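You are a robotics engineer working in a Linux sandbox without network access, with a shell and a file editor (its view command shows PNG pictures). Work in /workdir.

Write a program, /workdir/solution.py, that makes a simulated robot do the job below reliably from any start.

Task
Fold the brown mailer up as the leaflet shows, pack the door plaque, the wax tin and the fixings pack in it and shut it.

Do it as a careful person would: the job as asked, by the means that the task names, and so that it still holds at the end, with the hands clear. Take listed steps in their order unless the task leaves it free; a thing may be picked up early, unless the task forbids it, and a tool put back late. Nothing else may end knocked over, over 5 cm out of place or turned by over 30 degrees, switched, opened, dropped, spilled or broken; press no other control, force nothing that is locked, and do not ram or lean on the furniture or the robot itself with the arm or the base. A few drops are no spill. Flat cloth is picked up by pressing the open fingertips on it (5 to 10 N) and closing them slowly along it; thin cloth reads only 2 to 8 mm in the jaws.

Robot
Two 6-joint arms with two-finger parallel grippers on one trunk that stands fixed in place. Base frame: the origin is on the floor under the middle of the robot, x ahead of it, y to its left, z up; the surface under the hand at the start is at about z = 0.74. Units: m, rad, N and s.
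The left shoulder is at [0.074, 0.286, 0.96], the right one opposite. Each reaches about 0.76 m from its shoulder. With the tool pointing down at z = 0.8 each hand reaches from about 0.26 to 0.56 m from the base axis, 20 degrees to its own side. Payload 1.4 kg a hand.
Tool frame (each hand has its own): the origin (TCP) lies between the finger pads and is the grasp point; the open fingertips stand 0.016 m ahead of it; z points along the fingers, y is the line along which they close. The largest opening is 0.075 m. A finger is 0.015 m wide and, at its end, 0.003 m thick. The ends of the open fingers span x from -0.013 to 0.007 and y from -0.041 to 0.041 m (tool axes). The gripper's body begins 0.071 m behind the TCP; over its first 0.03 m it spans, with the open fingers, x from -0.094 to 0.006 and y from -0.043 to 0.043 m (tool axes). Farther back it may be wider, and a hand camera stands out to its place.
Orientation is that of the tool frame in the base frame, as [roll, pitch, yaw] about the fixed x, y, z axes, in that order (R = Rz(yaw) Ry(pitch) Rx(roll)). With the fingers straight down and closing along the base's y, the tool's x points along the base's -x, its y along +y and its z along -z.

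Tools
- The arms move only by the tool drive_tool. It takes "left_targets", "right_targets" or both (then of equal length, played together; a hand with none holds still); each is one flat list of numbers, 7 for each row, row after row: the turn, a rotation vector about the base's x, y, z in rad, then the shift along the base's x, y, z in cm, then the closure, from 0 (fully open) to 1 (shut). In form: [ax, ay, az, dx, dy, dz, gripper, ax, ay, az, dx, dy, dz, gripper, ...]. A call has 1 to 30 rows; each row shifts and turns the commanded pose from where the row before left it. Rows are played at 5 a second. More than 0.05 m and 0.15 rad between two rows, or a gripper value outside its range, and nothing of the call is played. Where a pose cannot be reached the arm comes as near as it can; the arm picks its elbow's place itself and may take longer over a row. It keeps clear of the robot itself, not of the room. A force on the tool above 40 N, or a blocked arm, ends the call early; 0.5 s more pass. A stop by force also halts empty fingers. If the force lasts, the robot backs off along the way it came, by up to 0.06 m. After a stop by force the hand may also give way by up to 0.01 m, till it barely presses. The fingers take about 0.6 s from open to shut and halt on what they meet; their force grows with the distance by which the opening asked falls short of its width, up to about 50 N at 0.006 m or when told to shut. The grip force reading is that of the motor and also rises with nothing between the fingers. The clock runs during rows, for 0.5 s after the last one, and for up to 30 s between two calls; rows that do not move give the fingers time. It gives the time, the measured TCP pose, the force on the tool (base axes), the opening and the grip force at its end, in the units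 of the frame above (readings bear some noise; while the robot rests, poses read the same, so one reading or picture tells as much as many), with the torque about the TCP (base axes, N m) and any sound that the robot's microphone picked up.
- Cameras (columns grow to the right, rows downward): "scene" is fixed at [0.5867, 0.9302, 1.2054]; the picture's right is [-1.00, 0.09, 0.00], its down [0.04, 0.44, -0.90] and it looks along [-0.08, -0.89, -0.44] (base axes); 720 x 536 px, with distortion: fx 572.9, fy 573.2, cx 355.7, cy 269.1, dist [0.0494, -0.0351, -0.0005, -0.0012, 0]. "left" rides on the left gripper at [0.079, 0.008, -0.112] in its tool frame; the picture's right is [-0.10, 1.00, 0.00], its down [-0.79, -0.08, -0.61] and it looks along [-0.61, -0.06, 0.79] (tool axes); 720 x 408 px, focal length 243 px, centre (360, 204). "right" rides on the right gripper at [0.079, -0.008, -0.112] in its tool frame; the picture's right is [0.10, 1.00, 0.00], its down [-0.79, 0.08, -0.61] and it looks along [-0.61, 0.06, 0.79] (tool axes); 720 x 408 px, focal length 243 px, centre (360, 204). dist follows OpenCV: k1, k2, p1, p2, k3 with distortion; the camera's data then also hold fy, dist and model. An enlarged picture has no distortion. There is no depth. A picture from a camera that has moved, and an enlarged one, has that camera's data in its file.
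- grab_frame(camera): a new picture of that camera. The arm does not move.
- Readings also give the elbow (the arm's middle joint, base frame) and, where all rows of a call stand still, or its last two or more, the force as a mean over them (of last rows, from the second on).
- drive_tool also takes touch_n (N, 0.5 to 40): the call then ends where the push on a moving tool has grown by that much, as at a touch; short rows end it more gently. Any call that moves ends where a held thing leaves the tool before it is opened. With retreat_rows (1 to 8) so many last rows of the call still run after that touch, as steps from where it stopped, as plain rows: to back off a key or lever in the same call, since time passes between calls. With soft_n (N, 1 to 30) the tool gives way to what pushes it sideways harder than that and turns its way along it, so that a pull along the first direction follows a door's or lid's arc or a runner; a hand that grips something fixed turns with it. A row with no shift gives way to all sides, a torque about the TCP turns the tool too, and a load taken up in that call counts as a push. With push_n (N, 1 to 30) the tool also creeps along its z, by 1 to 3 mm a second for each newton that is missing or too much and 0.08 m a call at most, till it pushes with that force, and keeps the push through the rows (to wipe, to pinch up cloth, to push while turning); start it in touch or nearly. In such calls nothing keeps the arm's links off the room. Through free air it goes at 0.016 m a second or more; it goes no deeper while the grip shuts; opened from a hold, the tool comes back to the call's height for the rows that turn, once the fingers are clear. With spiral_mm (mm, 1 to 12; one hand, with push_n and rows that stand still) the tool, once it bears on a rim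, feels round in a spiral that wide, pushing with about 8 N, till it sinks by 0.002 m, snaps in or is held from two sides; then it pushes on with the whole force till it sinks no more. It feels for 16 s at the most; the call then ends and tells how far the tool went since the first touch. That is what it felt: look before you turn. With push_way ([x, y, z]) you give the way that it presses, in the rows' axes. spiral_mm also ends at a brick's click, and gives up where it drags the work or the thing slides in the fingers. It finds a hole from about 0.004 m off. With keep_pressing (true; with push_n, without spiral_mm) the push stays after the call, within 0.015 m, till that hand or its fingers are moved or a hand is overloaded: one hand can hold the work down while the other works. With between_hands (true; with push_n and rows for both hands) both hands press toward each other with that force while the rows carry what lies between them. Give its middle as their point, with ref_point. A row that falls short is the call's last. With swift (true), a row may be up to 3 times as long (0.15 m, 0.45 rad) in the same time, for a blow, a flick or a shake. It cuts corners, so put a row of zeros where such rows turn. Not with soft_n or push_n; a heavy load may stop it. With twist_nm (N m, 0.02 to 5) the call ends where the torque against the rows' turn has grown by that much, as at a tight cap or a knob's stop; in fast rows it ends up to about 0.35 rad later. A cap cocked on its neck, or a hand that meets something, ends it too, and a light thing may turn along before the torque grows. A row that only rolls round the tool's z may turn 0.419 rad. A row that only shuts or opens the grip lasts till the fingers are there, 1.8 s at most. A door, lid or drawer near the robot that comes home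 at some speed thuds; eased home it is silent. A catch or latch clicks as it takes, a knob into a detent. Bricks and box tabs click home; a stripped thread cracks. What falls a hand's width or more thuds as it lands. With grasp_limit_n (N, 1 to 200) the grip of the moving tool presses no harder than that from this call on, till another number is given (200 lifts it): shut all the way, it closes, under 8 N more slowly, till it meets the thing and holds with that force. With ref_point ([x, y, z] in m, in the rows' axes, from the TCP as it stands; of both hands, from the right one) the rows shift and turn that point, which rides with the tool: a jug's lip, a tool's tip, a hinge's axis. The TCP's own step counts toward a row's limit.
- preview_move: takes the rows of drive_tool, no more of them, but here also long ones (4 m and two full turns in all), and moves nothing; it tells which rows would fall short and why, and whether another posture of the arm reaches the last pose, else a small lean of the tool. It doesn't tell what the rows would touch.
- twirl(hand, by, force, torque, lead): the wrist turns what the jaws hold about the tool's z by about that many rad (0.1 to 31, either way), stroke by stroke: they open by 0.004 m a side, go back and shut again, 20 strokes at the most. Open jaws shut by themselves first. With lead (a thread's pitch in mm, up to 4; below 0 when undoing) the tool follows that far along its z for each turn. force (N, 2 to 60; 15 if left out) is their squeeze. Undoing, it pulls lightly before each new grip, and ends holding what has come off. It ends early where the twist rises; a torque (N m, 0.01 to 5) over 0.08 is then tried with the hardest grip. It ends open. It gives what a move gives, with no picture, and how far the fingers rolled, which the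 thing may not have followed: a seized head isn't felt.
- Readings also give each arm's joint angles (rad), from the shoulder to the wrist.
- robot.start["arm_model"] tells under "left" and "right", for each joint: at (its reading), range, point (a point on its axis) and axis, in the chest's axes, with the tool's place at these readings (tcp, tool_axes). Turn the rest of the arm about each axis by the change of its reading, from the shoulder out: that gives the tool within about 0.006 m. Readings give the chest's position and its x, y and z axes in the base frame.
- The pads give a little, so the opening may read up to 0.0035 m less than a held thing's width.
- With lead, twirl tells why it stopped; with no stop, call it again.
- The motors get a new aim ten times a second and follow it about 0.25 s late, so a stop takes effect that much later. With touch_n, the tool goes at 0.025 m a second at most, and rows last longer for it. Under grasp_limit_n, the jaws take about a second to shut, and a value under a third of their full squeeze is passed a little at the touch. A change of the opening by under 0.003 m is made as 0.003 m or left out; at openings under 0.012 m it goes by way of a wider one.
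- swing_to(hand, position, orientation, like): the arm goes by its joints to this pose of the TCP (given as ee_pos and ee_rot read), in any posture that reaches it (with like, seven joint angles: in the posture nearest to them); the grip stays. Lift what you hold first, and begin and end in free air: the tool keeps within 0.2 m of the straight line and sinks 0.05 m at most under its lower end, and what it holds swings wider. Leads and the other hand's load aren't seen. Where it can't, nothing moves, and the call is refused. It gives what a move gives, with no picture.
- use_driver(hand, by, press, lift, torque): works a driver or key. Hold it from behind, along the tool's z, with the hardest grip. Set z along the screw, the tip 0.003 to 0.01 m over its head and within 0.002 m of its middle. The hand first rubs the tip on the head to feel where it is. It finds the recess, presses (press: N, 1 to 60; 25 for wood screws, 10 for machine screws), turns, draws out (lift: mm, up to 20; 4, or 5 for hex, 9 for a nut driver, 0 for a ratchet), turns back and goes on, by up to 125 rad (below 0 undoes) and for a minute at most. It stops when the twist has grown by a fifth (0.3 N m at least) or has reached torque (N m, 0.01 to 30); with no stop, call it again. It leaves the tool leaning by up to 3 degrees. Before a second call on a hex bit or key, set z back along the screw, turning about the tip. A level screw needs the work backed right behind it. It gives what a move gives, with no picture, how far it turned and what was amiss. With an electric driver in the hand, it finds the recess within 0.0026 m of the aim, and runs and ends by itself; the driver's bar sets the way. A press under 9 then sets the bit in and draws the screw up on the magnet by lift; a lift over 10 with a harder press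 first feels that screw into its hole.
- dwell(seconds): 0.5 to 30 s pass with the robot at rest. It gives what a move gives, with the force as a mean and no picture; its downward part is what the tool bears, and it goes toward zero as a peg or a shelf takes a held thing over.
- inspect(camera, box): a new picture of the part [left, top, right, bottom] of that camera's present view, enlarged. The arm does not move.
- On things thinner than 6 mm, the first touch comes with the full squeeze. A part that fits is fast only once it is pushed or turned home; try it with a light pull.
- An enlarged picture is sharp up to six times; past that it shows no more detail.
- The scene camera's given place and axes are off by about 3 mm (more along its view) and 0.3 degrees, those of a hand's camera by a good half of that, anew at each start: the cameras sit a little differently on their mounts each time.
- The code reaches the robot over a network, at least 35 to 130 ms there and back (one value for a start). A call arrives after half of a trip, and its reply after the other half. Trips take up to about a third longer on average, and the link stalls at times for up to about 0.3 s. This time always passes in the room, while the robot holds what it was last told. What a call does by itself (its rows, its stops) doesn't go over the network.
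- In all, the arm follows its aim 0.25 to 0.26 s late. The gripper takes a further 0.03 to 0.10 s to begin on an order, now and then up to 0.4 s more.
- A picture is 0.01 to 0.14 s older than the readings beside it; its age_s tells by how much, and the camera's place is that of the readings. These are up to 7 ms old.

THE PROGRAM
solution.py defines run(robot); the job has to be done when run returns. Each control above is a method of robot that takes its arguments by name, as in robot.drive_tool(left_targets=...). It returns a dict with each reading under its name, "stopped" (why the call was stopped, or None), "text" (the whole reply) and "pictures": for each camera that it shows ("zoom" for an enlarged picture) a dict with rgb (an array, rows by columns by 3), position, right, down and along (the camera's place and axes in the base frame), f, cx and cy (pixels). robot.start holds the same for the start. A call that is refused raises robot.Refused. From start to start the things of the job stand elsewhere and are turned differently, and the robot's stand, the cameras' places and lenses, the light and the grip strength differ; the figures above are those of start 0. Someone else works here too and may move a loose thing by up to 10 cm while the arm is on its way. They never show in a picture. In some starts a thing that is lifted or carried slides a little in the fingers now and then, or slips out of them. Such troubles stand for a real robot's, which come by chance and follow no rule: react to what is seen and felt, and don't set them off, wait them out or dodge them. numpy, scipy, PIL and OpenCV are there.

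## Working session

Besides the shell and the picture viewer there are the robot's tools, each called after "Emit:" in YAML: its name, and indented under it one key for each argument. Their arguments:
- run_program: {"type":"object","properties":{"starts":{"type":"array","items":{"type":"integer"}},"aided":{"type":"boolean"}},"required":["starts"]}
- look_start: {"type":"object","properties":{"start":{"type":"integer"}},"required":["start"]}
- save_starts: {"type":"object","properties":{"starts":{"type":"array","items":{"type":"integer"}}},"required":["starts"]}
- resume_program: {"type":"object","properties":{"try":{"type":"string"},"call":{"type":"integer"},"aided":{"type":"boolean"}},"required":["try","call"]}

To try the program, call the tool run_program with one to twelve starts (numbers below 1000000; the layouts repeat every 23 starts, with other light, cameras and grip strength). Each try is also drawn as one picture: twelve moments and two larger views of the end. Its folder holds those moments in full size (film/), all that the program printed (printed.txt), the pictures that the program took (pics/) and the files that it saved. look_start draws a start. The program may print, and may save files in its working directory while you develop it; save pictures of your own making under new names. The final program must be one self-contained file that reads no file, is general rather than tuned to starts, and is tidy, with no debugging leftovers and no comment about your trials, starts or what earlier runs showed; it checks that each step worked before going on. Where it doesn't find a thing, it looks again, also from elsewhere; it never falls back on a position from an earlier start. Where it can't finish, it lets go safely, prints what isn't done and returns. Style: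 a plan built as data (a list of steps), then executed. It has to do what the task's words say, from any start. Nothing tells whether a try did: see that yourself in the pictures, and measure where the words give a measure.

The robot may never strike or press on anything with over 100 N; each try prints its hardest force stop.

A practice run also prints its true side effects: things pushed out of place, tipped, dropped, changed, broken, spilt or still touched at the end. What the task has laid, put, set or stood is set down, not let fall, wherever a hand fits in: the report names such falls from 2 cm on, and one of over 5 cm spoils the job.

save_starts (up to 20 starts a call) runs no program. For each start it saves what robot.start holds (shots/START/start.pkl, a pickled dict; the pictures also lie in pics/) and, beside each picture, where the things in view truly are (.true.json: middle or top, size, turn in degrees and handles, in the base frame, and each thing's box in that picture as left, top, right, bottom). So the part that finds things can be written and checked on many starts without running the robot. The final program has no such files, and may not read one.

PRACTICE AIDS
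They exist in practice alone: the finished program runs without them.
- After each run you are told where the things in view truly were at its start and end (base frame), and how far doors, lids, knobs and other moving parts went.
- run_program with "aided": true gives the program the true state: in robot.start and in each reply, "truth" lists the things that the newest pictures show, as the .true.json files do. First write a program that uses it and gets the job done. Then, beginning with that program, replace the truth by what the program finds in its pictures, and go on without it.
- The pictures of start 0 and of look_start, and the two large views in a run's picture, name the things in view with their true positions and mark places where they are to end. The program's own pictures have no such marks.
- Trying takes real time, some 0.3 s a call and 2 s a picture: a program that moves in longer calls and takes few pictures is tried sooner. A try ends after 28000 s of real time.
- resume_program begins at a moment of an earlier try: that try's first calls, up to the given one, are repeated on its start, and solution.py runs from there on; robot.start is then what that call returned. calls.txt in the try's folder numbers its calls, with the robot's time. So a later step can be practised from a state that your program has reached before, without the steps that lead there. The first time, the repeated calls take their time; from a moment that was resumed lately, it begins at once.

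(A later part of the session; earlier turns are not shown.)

View /workdir/v/a.jpg

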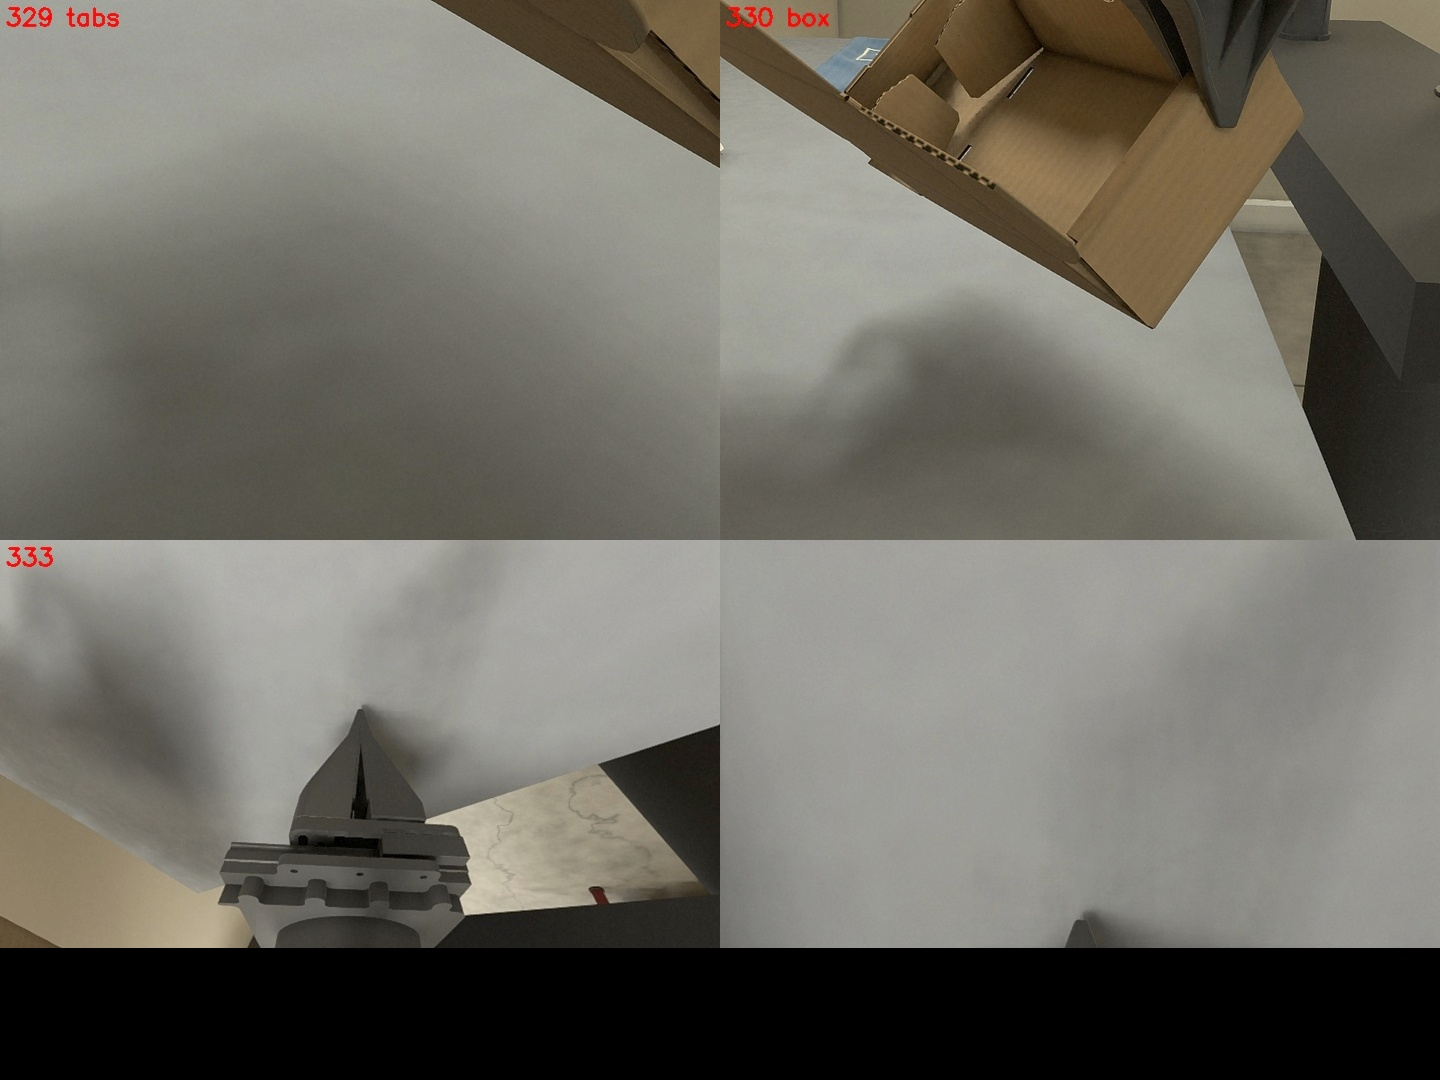

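```bash
cd /workdir && ls dev && wc -l dev/*.py && cat b.sh last.sh
```

```text
aid.py
base.py
cal0.py
core.py
core_old.py
dbg.py
e1.py
e2.py
e3.py
e4.py
e5.py
e6.py
e7.py
e8.py
e9.py
geom.py
kin.py
model.py
off.py
off2.py
steps.py
vis0.py
vis1.py
x.py
   42 dev/aid.py
   66 dev/base.py
   39 dev/cal0.py
  363 dev/core.py
  285 dev/core_old.py
   69 dev/dbg.py
   15 dev/e1.py
   21 dev/e2.py
   28 dev/e3.py
   14 dev/e4.py
   17 dev/e5.py
   14 dev/e6.py
   13 dev/e7.py
   35 dev/e8.py
   17 dev/e9.py
   35 dev/geom.py
   26 dev/kin.py
   85 dev/model.py
   89 dev/off.py
   15 dev/off2.py
  422 dev/steps.py
   20 dev/vis0.py
   13 dev/vis1.py
   25 dev/x.py
 1768 total
#!/bin/bash
cd /workdir; cat dev/core.py dev/model.py dev/steps.py dev/dbg.py dev/vis1.py dev/cal0.py dev/aid.py ${1:-dev/x.py} > solution.py; python3 -m py_compile solution.py
#!/bin/bash
# prints newest log and builds contact sheet v/a.jpg of the z*.jpg pictures
cd /workdir; D=${3:-$(ls -dt runs/*/ | head -1)}; echo $D; cat $D/log.txt; tail -n 1 $D/printed.txt | cut -c1-300
python3 - $D ${1:-4} ${2:-400} <<'P'
import sys,glob,cv2,numpy as np
fs=sorted(glob.glob(sys.argv[1]+'/z*.jpg'));n=int(sys.argv[2]);w=int(sys.argv[3]);h=w*3//4
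def fit(i):
    s=min(w/i.shape[1],h/i.shape[0]);i=cv2.resize(i,None,fx=s,fy=s,interpolation=cv2.INTER_AREA);o=np.zeros((h,w,3),'u1');o[:i.shape[0],:i.shape[1]]=i[:h,:w];return (255*(o/255)**.8).astype('u1')
I=[fit(cv2.imread(f)) for f in fs]
if I:
    I+=[I[0]*0]*(-len(I)%n);cv2.imwrite('/workdir/v/a.jpg',np.vstack([np.hstack(I[i:i+n]) for i in range(0,len(I),n)]))
P
```

```bash
cd /workdir && cat dev/core.py
```

```text
import cv2
import numpy as np
from scipy.optimize import least_squares
from scipy.spatial.distance import cdist
from scipy.spatial.transform import Rotation

HANDS = ("left", "right")
TABLE = 0.74
UP = np.array([0.0, 0.0, 1.0])
OPEN = 0.075
TIP = np.array([-0.002, 0.0, 0.016])
STIFFNESS = np.array([80.0, 80.0, 80.0, 10.0, 10.0, 10.0])
FRICTION = np.array([0.0045, 0.007, 0.007, 0.009, 0.012, 0.0105])
FRICTION_PER_NM = np.array([0.001, 0.0013, 0.0013, 0.008, 0.008, 0.008])
FLEX = np.array([0.0, 0.0005, 0.001, 0.007, 0.007, 0.0])
LEVERS = np.array([0.55, 0.55, 0.45, 0.27, 0.21, 0.1])
HAND_BALLS = ([(x, y, -92, 15) for x in (-80, -55, -30, -5) for y in (-28, 0, 28)] +
              [(-42, 0, -h, 30) for h in (125, 155, 190)] + [(x, 0, -139, 8) for x in (5, 25, 45, 65)] + [(90, 0, -139, 18)])
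# What the arms keep clear of: the middle, axes and half sizes of the table, the robot's stand and the leaflet's side.
FURNITURE = [(np.array([0.4, 0, TABLE - 0.5]), np.eye(3), np.array([1, 1, 0.515])),
             (np.array([0.0, 0, 0.83]), np.eye(3), np.array([0.172, 0.6, 0.043])),
             (np.array([0.9, 0.3, 0.9]), np.eye(3), np.array([0.2, 0.4, 0.3]))]


class Trouble(Exception):
    """A step could not be done."""


def turn(vector):
    angle = np.sqrt(vector[0] ** 2 + vector[1] ** 2 + vector[2] ** 2)
    if angle < 1e-12:
        return np.eye(3)
    x, y, z = vector[0] / angle, vector[1] / angle, vector[2] / angle
    k = np.array([[0, -z, y], [z, 0, -x], [-y, x, 0]])
    return np.eye(3) + np.sin(angle) * k + (1 - np.cos(angle)) * k @ k


def turn_of(matrix):
    return Rotation.from_matrix(matrix).as_rotvec()


def unit(vector):
    vector = np.asarray(vector, float)
    return vector / np.linalg.norm(vector)


def cross(a, b):
    return np.stack([a[..., 1] * b[..., 2] - a[..., 2] * b[..., 1],
                     a[..., 2] * b[..., 0] - a[..., 0] * b[..., 2],
                     a[..., 0] * b[..., 1] - a[..., 1] * b[..., 0]], -1)


def frame(z, x):
    """Tool axes with the fingers along z and the camera's side toward x."""
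    z = unit(z)
    x = unit(np.asarray(x, float) - z * (z @ x))
    return np.column_stack([x, cross(z, x), z])


def camera_of(picture):
    axes = np.column_stack([picture["right"], picture["down"], picture["along"]])
    return np.array(picture["position"], float), Rotation.from_matrix(axes).as_matrix()


class Arm:
    """One arm: its kinematics as read, the correction to where it truly is, and its command."""

    PRIOR = np.array([.01, .015, .015, .08, .06, .06] + [.02] * 3 + [.008] * 3 + [.0018] * 3 + [.003] * 3)

    def __init__(self, hand, start):
        self.hand = hand
        model, used = start["arm_model"][hand], [0, 1, 3, 4, 5, 6]
        chest, axes = np.array(start["chest position"]), np.array(start["chest axes"], float).T
        self.q0 = np.array(model["at"])[used]
        self.low, self.high = np.array(model["range"])[used].T
        self.points = np.array(model["point"])[used] @ axes.T + chest
        self.axes = np.array([unit(axes @ a) for a in np.array(model["axis"])[used]])
        self.skews = cross(np.eye(3), self.axes[:, None])
        self.p0 = axes @ model["tcp"] + chest
        self.r0 = Rotation.from_matrix(axes @ np.array(model["tool_axes"]).T).as_matrix()
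        self.error = np.zeros(18)
        self.read(start)
        self.command = (self.read_p, self.read_r)
        self.aim, self.lean, self.force = self.q.copy(), np.zeros(6), np.zeros(6)
        self.trim, self.drift, self.haste = np.zeros(6), np.zeros(6), 2.0
        self.grip = 0.0
        place, axes = camera_of(start["pictures"][hand])
        self.mount = (self.read_r.T @ (place - self.read_p), self.read_r.T @ axes)

    def read(self, reply):
        self.read_p = np.array(reply[self.hand + "_ee_pos"])
        self.read_r = Rotation.from_euler("xyz", reply[self.hand + "_ee_rot"]).as_matrix()
        self.q = np.array(reply[self.hand + "_joint angles"])[[0, 1, 3, 4, 5, 6]]
        self.gap = reply[self.hand + "_finger_gap"]
        self.felt = np.array(reply[self.hand + "_force"])

    def chain(self, q):
        """TCP, tool axes, and each joint's point and axis, as the motors tell them; q may be a stack."""
        angle = (q - self.q0)[..., None, None]
        turns = np.eye(3) + np.sin(angle) * self.skews + (1 - np.cos(angle)) * (self.skews @ self.skews)
        r, t = np.eye(3), np.zeros(3)
        points, axes = np.zeros((2, *q.shape, 3))
        for i in range(6):
            axes[..., i, :], points[..., i, :] = r @ self.axes[i], r @ self.points[i] + t
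            r = r @ turns[..., i, :, :]
            t = points[..., i, :] - r @ self.points[i]
        return r @ self.p0 + t, r @ self.r0, points, axes

    def balls(self, q, gap):
        """Centres and radii of balls that wrap the hand and the arm, for a stack of joint readings."""
        p, r, points, axes = self.chain(q + self.error[:6])
        hand = np.array([(x, side * (gap * 500 + min(h / 6, 12)), -h, min(3 + h / 5, 9)) for side in (-1, 1)
                         for h in (3, 12, 25, 40, 55, 70) for x in np.linspace(0, 1 - h * 0.85 - (h > 60) * 22, 1 + h // 14)] + HAND_BALLS) / 1000
        wrist = p + r @ (TIP + [-0.042, 0, -0.183])
        back = cross(axes[:, 4], axes[:, 3])
        knuckle = wrist + back * np.sign((back * (points[:, 3] - wrist)).sum(1))[:, None] * 0.07
        links = [(wrist + axes[:, 4] * 0.066, knuckle, 3), (knuckle, points[:, 2] + UP * 0.03, 7), (points[:, 2], points[:, 1], 5)]
        centres = [p[:, None] + (hand[:, :3] + TIP) @ r.transpose(0, 2, 1)]
        centres += [np.linspace(a, b, count, axis=1) for a, b, count in links]
        return np.hstack(centres) + self.error[6:9], np.r_[hand[:, 3], np.full(15, 0.037)]

    def weight(self, q):
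        """The torque that the arm's own weight puts on each joint."""
        p, r, points, axes = self.chain(q)
        centres = np.array([points[1], (points[1] + points[2]) / 2, (points[2] + points[3]) / 2,
                            points[4], points[4], p + r @ [-0.04, 0, -0.12]])
        masses = np.array([0, 1.2, 1.0, 0.45, 0, 1.0])
        levers = np.cumsum((masses[:, None] * centres)[::-1], 0)[::-1]
        levers -= np.cumsum(masses[::-1])[::-1, None] * points
        return (cross(levers, -9.8 * UP) * axes).sum(1)

    def pose(self, q=None, error=None, sag=None):
        """Where the fingertips truly are and how they lie, with the joints' points and axes."""
        q = self.q if q is None else q
        error = self.error if error is None else error
        sag = FLEX * self.weight(q) if sag is None else sag
        p, r, points, axes = self.chain(q + error[:6] + sag)
        tilt, foot = turn(error[9:12]), self.points[0]
        tip = foot + error[6:9] + tilt @ (p + r @ TIP - foot)
        return tip, tilt @ r, foot + error[6:9] + (points - foot) @ tilt.T, axes @ tilt.T

    def camera(self, q=None, error=None, sag=None):
        error = self.error if error is None else error
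        tip, r = self.pose(q, error, sag)[:2]
        return tip + r @ (self.mount[0] + error[12:15] - TIP), r @ turn(error[15:18]) @ self.mount[1]

    def solve(self, tip, r, q, rounds=25):
        """Joint readings that put the fingertips at this pose, and by how much they miss it."""
        scale = np.array([1, 1, 1, 0.1, 0.1, 0.1])
        low, high = self.low + 0.04, self.high - 0.04
        q = np.clip(q, low, high)
        for _ in range(rounds):
            at, axes_now, points, axes = self.pose(q)
            miss = np.r_[tip - at, turn_of(r @ axes_now.T)] * scale
            if miss @ miss < 1e-8:
                break
            jac = np.vstack([cross(axes, at - points).T, axes.T]) * scale[:, None]
            pull = jac.T @ miss
            jac[:, ((q <= low) & (pull < 0)) | ((q >= high) & (pull > 0))] = 0
            step = np.linalg.solve(jac.T @ jac + 2e-5 * np.eye(6), jac.T @ miss)
            q = np.clip(q + step * min(1, 0.4 / (np.abs(step).max() + 1e-9)), low, high)
            if np.abs(step).max() < 2e-4:
                break
        return q, float(np.linalg.norm(miss))

    def reach(self, tip, r):
        """Like solve, but from the arm's usual posture, whatever it is in now."""
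        way = tip - self.points[0]
        swing = np.arctan2(way[1], way[0]) * self.axes[0][2]
        best = None
        for roll in (0.0, 1.5, -1.5):
            found = self.solve(tip, r, np.array([swing, 0.5, 1.6, 0.7, 1.57, roll]), 40)
            best = found if best is None or found[1] < best[1] else best
            if best[1] < 1e-3:
                break
        return best

    def band(self, q, push=0.0):
        return FRICTION + FRICTION_PER_NM * np.abs(push - self.weight(q))

    def order(self, q, force):
        """The pose to command so that the joints come to q against their friction and push with force."""
        moved = q - self.aim
        self.drift = np.clip(self.drift + moved / 0.003, -1, 1)
        self.lean = self.lean + np.clip(self.drift - self.lean, -self.haste, self.haste)
        self.aim, self.force = q, force
        tip, _, points, axes = self.pose(q)
        push = cross(axes, tip - points) @ force[:3] + axes @ force[3:]
        aim = q + self.lean * self.band(q, push) + push / STIFFNESS + self.trim
        self.sent = np.clip(aim, self.low + 0.005, self.high - 0.005)
        return self.chain(self.sent)[:2]


class Way:
    """A waypoint of the fingertips; what is left out stays as it was."""

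    def __init__(self, tip=None, axes=None, grip=None, force=None, step=0.012):
        self.tip, self.axes, self.grip, self.force, self.step = tip, axes, grip, force, step


class Body:
    """Both arms, moved along paths of their fingertips."""

    def __init__(self, robot):
        self.robot = robot
        self.arms = {hand: Arm(hand, robot.start) for hand in HANDS}
        self.obstacles = []

    def take(self, reply):
        for arm in self.arms.values():
            arm.read(reply)
        self.reply = reply

    def play(self, tracks, **options):
        """Drive the hands through their lists of (joints, grip, force), side by side."""
        count = max(len(track) for track in tracks.values())
        rows = {hand: [] for hand in tracks}
        for i in range(count):
            moves, parts = {}, 1
            for hand, track in tracks.items():
                arm = self.arms[hand]
                q, arm.grip, force = track[min(i, len(track) - 1)]
                p, r = arm.order(q, force)
                spin, shift = turn_of(r @ arm.command[1].T), p - arm.command[0]
                arm.command = (p, r)
                moves[hand] = np.r_[spin, shift * 100]
                parts = max(parts, int(np.linalg.norm(spin) / 0.148) + 1, int(np.linalg.norm(shift) / 0.049) + 1)
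            for hand, move in moves.items():
                rows[hand] += [[*map(float, move / parts), float(self.arms[hand].grip)]] * parts
        total = len(rows[hand])
        for first in range(0, total, 30):
            targets = {hand + "_targets": sum(rows[hand][first:first + 30], []) for hand in rows}
            self.take(self.robot.drive_tool(**targets, **options))
            if first + 30 >= total: record(self, tracks)
            if self.reply["stopped"]:
                raise Trouble("the move was stopped: " + self.reply["stopped"])
            if "out of reach" in self.reply["text"]:
                raise Trouble("a pose was out of reach")

    def trace(self, hand, ways, counts=None):
        """Joint targets along straight lines between waypoints."""
        arm = self.arms[hand]
        q, grip, force = arm.aim, arm.grip, arm.force
        tip, r = arm.pose(q)[:2]
        legs = []
        for k, way in enumerate(ways):
            to_tip = tip if way.tip is None else np.asarray(way.tip, float)
            to_r = r if way.axes is None else way.axes
            to_grip = grip if way.grip is None else way.grip
            to_force = force if way.force is None else np.r_[way.force, 0, 0, 0][:6]
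            spin = turn_of(to_r @ r.T)
            count = max(1, int(np.ceil(max(np.linalg.norm(to_tip - tip) / way.step, abs(to_grip - grip) / 0.34,
                                           np.linalg.norm(spin) / min(0.12, 9 * way.step)) - 1e-3)))
            count = max(count, counts[k]) if counts else count
            leg = []
            for t in np.arange(1, count + 1) / count:
                q, miss = arm.solve(tip + (to_tip - tip) * t, turn(spin * t) @ r, q)
                self.worst = max(getattr(self, "worst", 0), miss)
                leg.append((q, grip + (to_grip - grip) * t, force + (to_force - force) * t))
            legs.append(leg)
            tip, r, grip, force = to_tip, to_r, to_grip, to_force
        return legs

    def move(self, options=None, **paths):
        """Move one hand or both along waypoints; both reach their k-th waypoint together."""
        counts = None
        if len(paths) > 1:
            longest = max(len(ways) for ways in paths.values())
            paths = {hand: list(ways) + [Way()] * (longest - len(ways)) for hand, ways in paths.items()}
            counts = np.max([[len(leg) for leg in self.trace(*item)] for item in paths.items()], 0).tolist()
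        self.play({hand: sum(self.trace(hand, ways, counts), []) for hand, ways in paths.items()}, **(options or {}))

    def clearance(self, hand, q, gap):
        """How near the arm comes to the other arm and to each block, for a stack of joint readings."""
        centres, radii = self.arms[hand].balls(q, gap)
        other = self.arms[HANDS[hand == "left"]]
        places, sizes = other.balls(other.aim[None], other.gap)
        near = [((cdist(centres.reshape(-1, 3), places[0]) - sizes).min(1).reshape(len(q), -1) - radii).min(1)]
        for middle, axes, half in FURNITURE + self.obstacles:
            out = np.abs((centres[:, :-2] - middle) @ axes) - half
            near.append((np.linalg.norm(np.maximum(out, 0), axis=2) + np.minimum(out.max(2), 0) - radii[:-2]).min(1))
        return np.column_stack(near)

    def route(self, hand, goal, gap):
        """Joint targets through free air to goal, found by growing a tree from either end."""
        arm, random = self.arms[hand], np.random.default_rng(0)
        ends = np.array([arm.aim, goal])
        room = self.clearance(hand, ends, gap) - 0.004

        def line(a, b):
            return np.linspace(a, b, int(np.abs(b - a) @ LEVERS / 0.015) + 2)[1:]

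        def free(q, margin):
            need = np.minimum(margin, (room + 0.08 * (np.abs(q[:, None] - ends) @ LEVERS)[..., None]).min(1))
            return np.cumprod((self.clearance(hand, q, gap) >= need).all(1)).sum()

        def grow(tree, toward, margin):
            path = min(tree, key=lambda path: np.abs(path[-1] - toward) @ LEVERS)
            steps = line(path[-1], toward)
            count = free(steps, margin)
            if count:
                tree.append(path + [steps[count - 1]])
            return count == len(steps)

        trees = [[ends[0]]], [[ends[1]]]
        for attempt in range(900):
            margin, side = np.interp(attempt, [150, 700], [0.025, 0.008]), attempt % 2
            if attempt:
                centre = ends[side] + (ends[1 - side] - ends[side]) * random.uniform() ** 2
                stray = random.normal(size=6) * [1, 1.3, 1.3, 1.5, 1, 1.2] * random.uniform(0.1, 0.55)
                grow(trees[side], np.clip(centre + stray, arm.low + 0.1, [*arm.high[:2] - 0.1, 2.4, *arm.high[3:] - 0.1]), margin)
            if grow(trees[1 - side], trees[side][-1][-1], margin):
                break
        else:
            raise Trouble(f"the {hand} hand finds no free way")
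        corners = trees[0][-1] + trees[1][-1][-2::-1]
        path = np.vstack([corners[0]] + [line(a, b) for a, b in zip(corners, corners[1:])])
        for _ in range(80 if attempt else 0):
            i, k = np.sort(random.choice(len(path), 2, replace=False))
            cut = line(path[i], path[k])
            if len(cut) < k - i and free(cut, margin) == len(cut):
                path = np.vstack([path[:i + 1], cut, path[k + 1:]])
        pace = np.clip(self.clearance(hand, path, gap)[1:].min(1), 0.012, 0.04)
        balls = arm.balls(path, gap)[0]
        rows = np.r_[0, np.cumsum(np.linalg.norm(np.diff(balls, axis=0), axis=2).max(1) / pace + 1e-6)]
        times = np.linspace(0, rows[-1], int(rows[-1]) + 2)[1:]
        return np.column_stack([np.interp(times, rows, joint) for joint in path.T])

    def fly(self, hand, tip, r, grip=1):
        arm = self.arms[hand]
        goal, miss = arm.reach(tip, r)
        self.worst = max(getattr(self, "worst", 0), miss)
        path = self.route(hand, goal, OPEN * (1 - min(grip, arm.grip)))
        self.play({hand: [(q, grip, np.zeros(6)) for q in path]})
        self.sync(hand)

    def sync(self, hand):
        """Rows only add to the command, so it is set outright now and then."""
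        arm = self.arms[hand]
        arm.command = arm.order(arm.aim, arm.force)
        self.take(self.robot.swing_to(hand=hand, position=arm.command[0].tolist(), like=np.insert(arm.sent, 2, 0).tolist(),
                                      orientation=Rotation.from_matrix(arm.command[1]).as_euler("xyz").tolist()))
        record(self, {hand: []})

    def settle(self, *hands, within=0.001):
        """Nudge the joints that friction has left short of their aim."""
        self.take(self.robot.dwell(seconds=0.5))
        for _ in range(3):
            tracks = {}
            for hand in hands:
                arm = self.arms[hand]
                if np.linalg.norm(arm.pose()[0] - arm.pose(arm.aim)[0]) > within:
                    short = arm.aim - arm.q
                    far = np.abs(short) > np.array([0.0015, 0.0015, 0.0015, 0.003, 0.003, 0.006])
                    same = np.sign(short) == np.sign(arm.lean)
                    arm.trim = np.clip(arm.trim + np.where(far & same, short, 0), -0.03, 0.03)
                    arm.drift = np.where(far, np.sign(short), arm.lean)
                    tracks[hand] = [(arm.aim, arm.grip, arm.force)] * 2
            if not tracks:
                break
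            self.play(tracks)
        for hand in hands:
            self.arms[hand].trim = np.zeros(6)
```

```bash
cd /workdir && cat dev/model.py dev/aid.py dev/x.py
```

```text
# The blank in millimetres: u along its length, v toward the lid, w up from the middle of the card.
# Each panel has its parent, the direction in which it leaves its crease, the crease's place and its outline.
def mirrored(half):
    return half + [(-u, v) for u, v in reversed(half) if u]


PANELS = {
    "base": (None, None, 0, mirrored([(108.4, -66.4), (108.4, 66.4)])),
    "front": ("base", (0, -1), 66.4, mirrored([(0, -128.5), (6, -130.3), (10, -134.5), (11, -139.5),
                                               (104.9, -139.5), (104.9, -66.4)])),
    "back": ("base", (0, 1), 66.4, mirrored([(104.9, 66.4), (104.9, 139.5)])),
    "lid": ("back", (0, 1), 139.5, mirrored([(97, 139.5), (97, 269)])),
    "tuck": ("lid", (0, 1), 269, mirrored([(92.5, 269), (92.5, 316), (90, 326), (83, 333), (73, 336)])),
}
EAR = [(104.9, 69.5), (163, 69.5), (167.5, 74), (167.5, 122), (142, 135), (104.9, 137.5)]
WING = [(97, 141), (110, 144), (120, 149), (131, 158), (140, 168), (151, 181), (161.5, 197), (161.5, 240), (97, 263)]
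INNER = [(188.2, -64), (259.5, -61), (259.5, -47), (263, -45), (263, -26), (259.5, -24),
         (259.5, 24), (263, 26), (263, 45), (259.5, 47), (259.5, 61), (188.2, 64)]
SIDES = {"right": 1, "left": -1}
for side, sign in SIDES.items():
    for name, parent, crease, outline in (
            ("front ear", "front", 104.9, [(u, -v) for u, v in reversed(EAR)]),
            ("back ear", "back", 104.9, EAR),
            ("wing", "lid", 97, WING),
            ("outer", "base", 108.4, [(108.4, -68), (181.3, -68), (181.3, 68), (108.4, 68)]),
            ("top", side + " outer", 181.3, [(181.3, -64), (188.2, -64), (188.2, 64), (181.3, 64)]),
            ("inner", side + " top", 188.2, INNER)):
        PANELS[f"{side} {name}"] = (parent, (sign, 0), crease, [(sign * u, v) for u, v in outline[::sign]])
HALF_CARD = 1.5


class Mailer:
    """The mailer's place on the table and the angles of its creases, in degrees."""

    def __init__(self, centre, yaw, angles=None):
        self.centre, self.yaw = np.array([centre[0], centre[1], TABLE + HALF_CARD / 1000]), yaw
        self.angles = dict.fromkeys(PANELS, 0.0) if angles is None else angles
        self.axes = turn(UP * np.radians(yaw))
        self.frames = {}

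    def bent(self, changes):
        return Mailer(self.centre, self.yaw, {**self.angles, **changes})

    def tipped(self, pivot, spin):
        """The mailer turned as a whole about a point of its base."""
        copy, pivot = self.bent({}), self.at(pivot)
        copy.axes, copy.centre = turn(spin) @ self.axes, pivot + turn(spin) @ (self.centre - pivot)
        return copy

    def frame(self, panel):
        """The turn and shift that take a point of the flat blank to where it is on this panel."""
        if panel not in self.frames:
            parent, way, crease, _ = PANELS[panel]
            r, t = self.axes, self.centre
            if parent:
                r, t = self.frame(parent)
                fold = turn(np.array([way[1], -way[0], 0]) * np.radians(self.angles[panel]))
                pivot = np.array([way[0], way[1], 0]) * crease / 1000
                r, t = r @ fold, t + r @ (pivot - fold @ pivot)
            self.frames[panel] = r, t
        return self.frames[panel]

    def at(self, point, panel="base"):
        r, t = self.frame(panel)
        return np.asarray(point, float) @ r.T / 1000 + t

    def along(self, way, panel="base"):
        return self.frame(panel)[0] @ np.asarray(way, float)

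    def tool(self, heading, dip, roll, panel="base"):
        """Fingers that point along heading (from u toward v) and dip, rolled from having the camera beneath them."""
        heading, dip, roll = np.radians([heading, dip, roll])
        level = np.array([np.cos(heading), np.sin(heading), 0])
        z, x = level * np.cos(dip) - UP * np.sin(dip), -level * np.sin(dip) - UP * np.cos(dip)
        return self.frame(panel)[0] @ turn(z * roll) @ frame(z, x)

    def slabs(self):
        """Each panel as a thin block: its middle, axes and half sizes."""
        blocks = []
        for panel, (_, _, _, outline) in PANELS.items():
            low, high = np.min(outline, 0), np.max(outline, 0)
            blocks.append((self.at([*(low + high) / 2, 0], panel), self.frame(panel)[0], np.r_[(high - low) / 2, HALF_CARD] / 1000))
        return blocks
SHORT={'front wall':'front','back wall':'back','lid':'lid'}
def pname(n):
    for p in PANELS:
        if p!='base' and all(w in n.split() for w in p.split()) and len(n.split())<=len(p.split())+1 and (p not in('front','back','lid') or n in SHORT): return p
def truth(j):
    s=j.body.robot; t=s.T['brown mailer']; ang=dict(j.mailer.angles) if j.mailer else dict.fromkeys(PANELS,0.)
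    for n in s.fresh:
        if 'now' in s.T[n]:
            p=pname(n)
            if p: ang[p]=s.T[n]['now']
            else: log('unknown',n)
    yaw=t['yaw']
    if {'right outer wall','left outer wall'}<=s.fresh:
        d=np.array(s.T['right outer wall']['pivot'])-s.T['left outer wall']['pivot']; yaw=np.degrees(np.arctan2(d[1],d[0]))
    return Mailer(t['centre'],yaw,ang)
def _look(j,*a,**k): j.mailer=truth(j)
def abbr(p): return ''.join(w[0] for w in p.split()).upper() if ' ' in p else p
def _note(j,tag,*hands):
    b=j.body; s=b.robot; m=truth(j); B=m.axes; out=[f"#{s.n} t{b.reply['clock']:.0f} {tag}"]; fr={pname(n) for n in s.fresh}
    for h in hands:
        a=b.arms[h]; p=a.pose()[0]; I=lambda v:str(np.round(v).astype(int).tolist()).replace(' ','')
        out+=[h[0].upper()+I(B.T@(p-m.centre)*1000),'e'+I(B.T@(p-a.pose(a.aim)[0])*1000),'F'+I(B.T@a.felt)]+([f"gap{a.gap*1000:.1f}/{b.reply[h+'_grasp_force']:.0f}N"] if a.gap>.001 else [])
    t=s.T['brown mailer']
    log(*out,'|',' '.join(f"{abbr(p)}={v:.0f}" for p,v in m.angles.items() if abs(v)>.7 and p in fr),f"| {m.centre[0]*1000:.0f},{m.centre[1]*1000:.0f},{m.yaw:.1f}",f"tilt{t['tilt']}" if t['tilt'] else '',f'MISS {b.worst*1000:.0f}' if getattr(b,'worst',0)>.002 else ''); b.worst=0
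Job.look=_look; Job.note=_note
def begin(robot):
    j=Job(Spy(robot)); j.body.scene={k:v for k,v in robot.start['pictures']['scene'].items() if k!='rgb'}; j.body.reply=robot.start; j.look(); return j
def shot(j,name,P=(0,0,50),size=.42): zoom(j.body,name,truth(j).at(P),size)
def keep(j):
    s=j.body.robot; j.body.reply={k:v for k,v in j.body.reply.items() if k!='pictures'}; pickle.dump((freeze(j),s.T,s.n),open(f'state{s.n}.pkl','wb')); log('SAVED',s.n)
def resume(robot,path):
    d,T,n=pickle.load(open('/workdir/runs/'+path,'rb')); j=thaw(d); s=j.body.robot=Spy(robot); s.T={**T,**s.T}; s.n=n
    for a in j.body.arms.values(): a.skews=cross(np.eye(3),a.axes[:,None])
    return j
def cal(j,h): m=j.mailer; calibrate(j.body,h,m.centre-UP*.0015,m.axes)
def found(robot):
    import glob
    for f in sorted(glob.glob('/workdir/runs/*/state*.pkl'),reverse=True):
        try: r=pickle.load(open(f,'rb'))[0][2]['body'][2]['reply']
        except Exception: continue
        if abs(r['clock']-robot.start['clock'])<.6 and np.allclose(r['left_ee_pos']+r['right_ee_pos'],robot.start['left_ee_pos']+robot.start['right_ee_pos'],atol=.0005):
            j=resume(robot,f[14:]); j.body.worst=0; j.body.obstacles=[]; log('FROM',f[14:]); return j,f[14:]
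def walls(j):
    j.raise_back(); j.stand_back(); j.fold_back(); keep(j); j.crease_front(); j.stand_front(); keep(j)
def ears(j):
    j.home('right'); j.take_front('left',-70,77); j.slide((.39,.31,-40),(.385,.31,-88)); j.drop_front(); j.let_go('left',(0,.05,.03)); keep(j)
    j.press('right',(70,-5),j.mailer.tool(160,42,90),force=18); j.note('hold','right')
    j.fold_ear('left','back',(20,45,230),(22,50,215))
    j.fold_ear('left','front',(28,25,-65),(14,35,-85))
    j.let_go('right',j.mailer.along([.1,0,.08])); keep(j)
    j.press('left',(-40,-10),j.mailer.tool(20,65,0),force=16); j.note('hold','left')
    j.fold_ear('right','back',(188,21,-62),(166,37,-52))
    j.fold_ear('right','front',(180,29,-50),(195,28,-58))
    j.let_go('left',(0,.03,.12)); j.note('end'); keep(j)
def sides(j):
    j.take_front('left',-45,77); j.slide((.385,.35,-87)); j.raise_side('right'); j.home('right'); j.slide((.385,.145,-90)); j.drop_front(); j.let_go('left',(0,.15,.04)); keep(j)
    j.take_front('right',45,-68); j.raise_side('left'); keep(j); j.right_back(); keep(j)
def run(robot):
    j,p=found(robot); b=j.body
    try:
        log(b.reply['text'][-400:], list(b.reply))
        b.move(**{h:[Way(grip=grip_for(.03)),Way(),Way(),j.astride(h,105,110,v=-55)] for h in HANDS}); j.note('off','left','right')
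        j.look(); j.home('left'); j.home('right'); j.look(); keep(j)
        shot(j,'tabs',(100,0,10),.17); shot(j,'box',(0,0,100),.45)
        m=j.mailer; j.fly('right',m.at([40,-10,30]),m.tool(0,80,180)); snap(b,'right')
        r=b.robot.inspect(camera='right',box=[200,0,520,180]); cv2.imwrite('z09.jpg',r['pictures']['zoom']['rgb'][:,:,::-1])
    except Trouble as e: log('TROUBLE',e)
```

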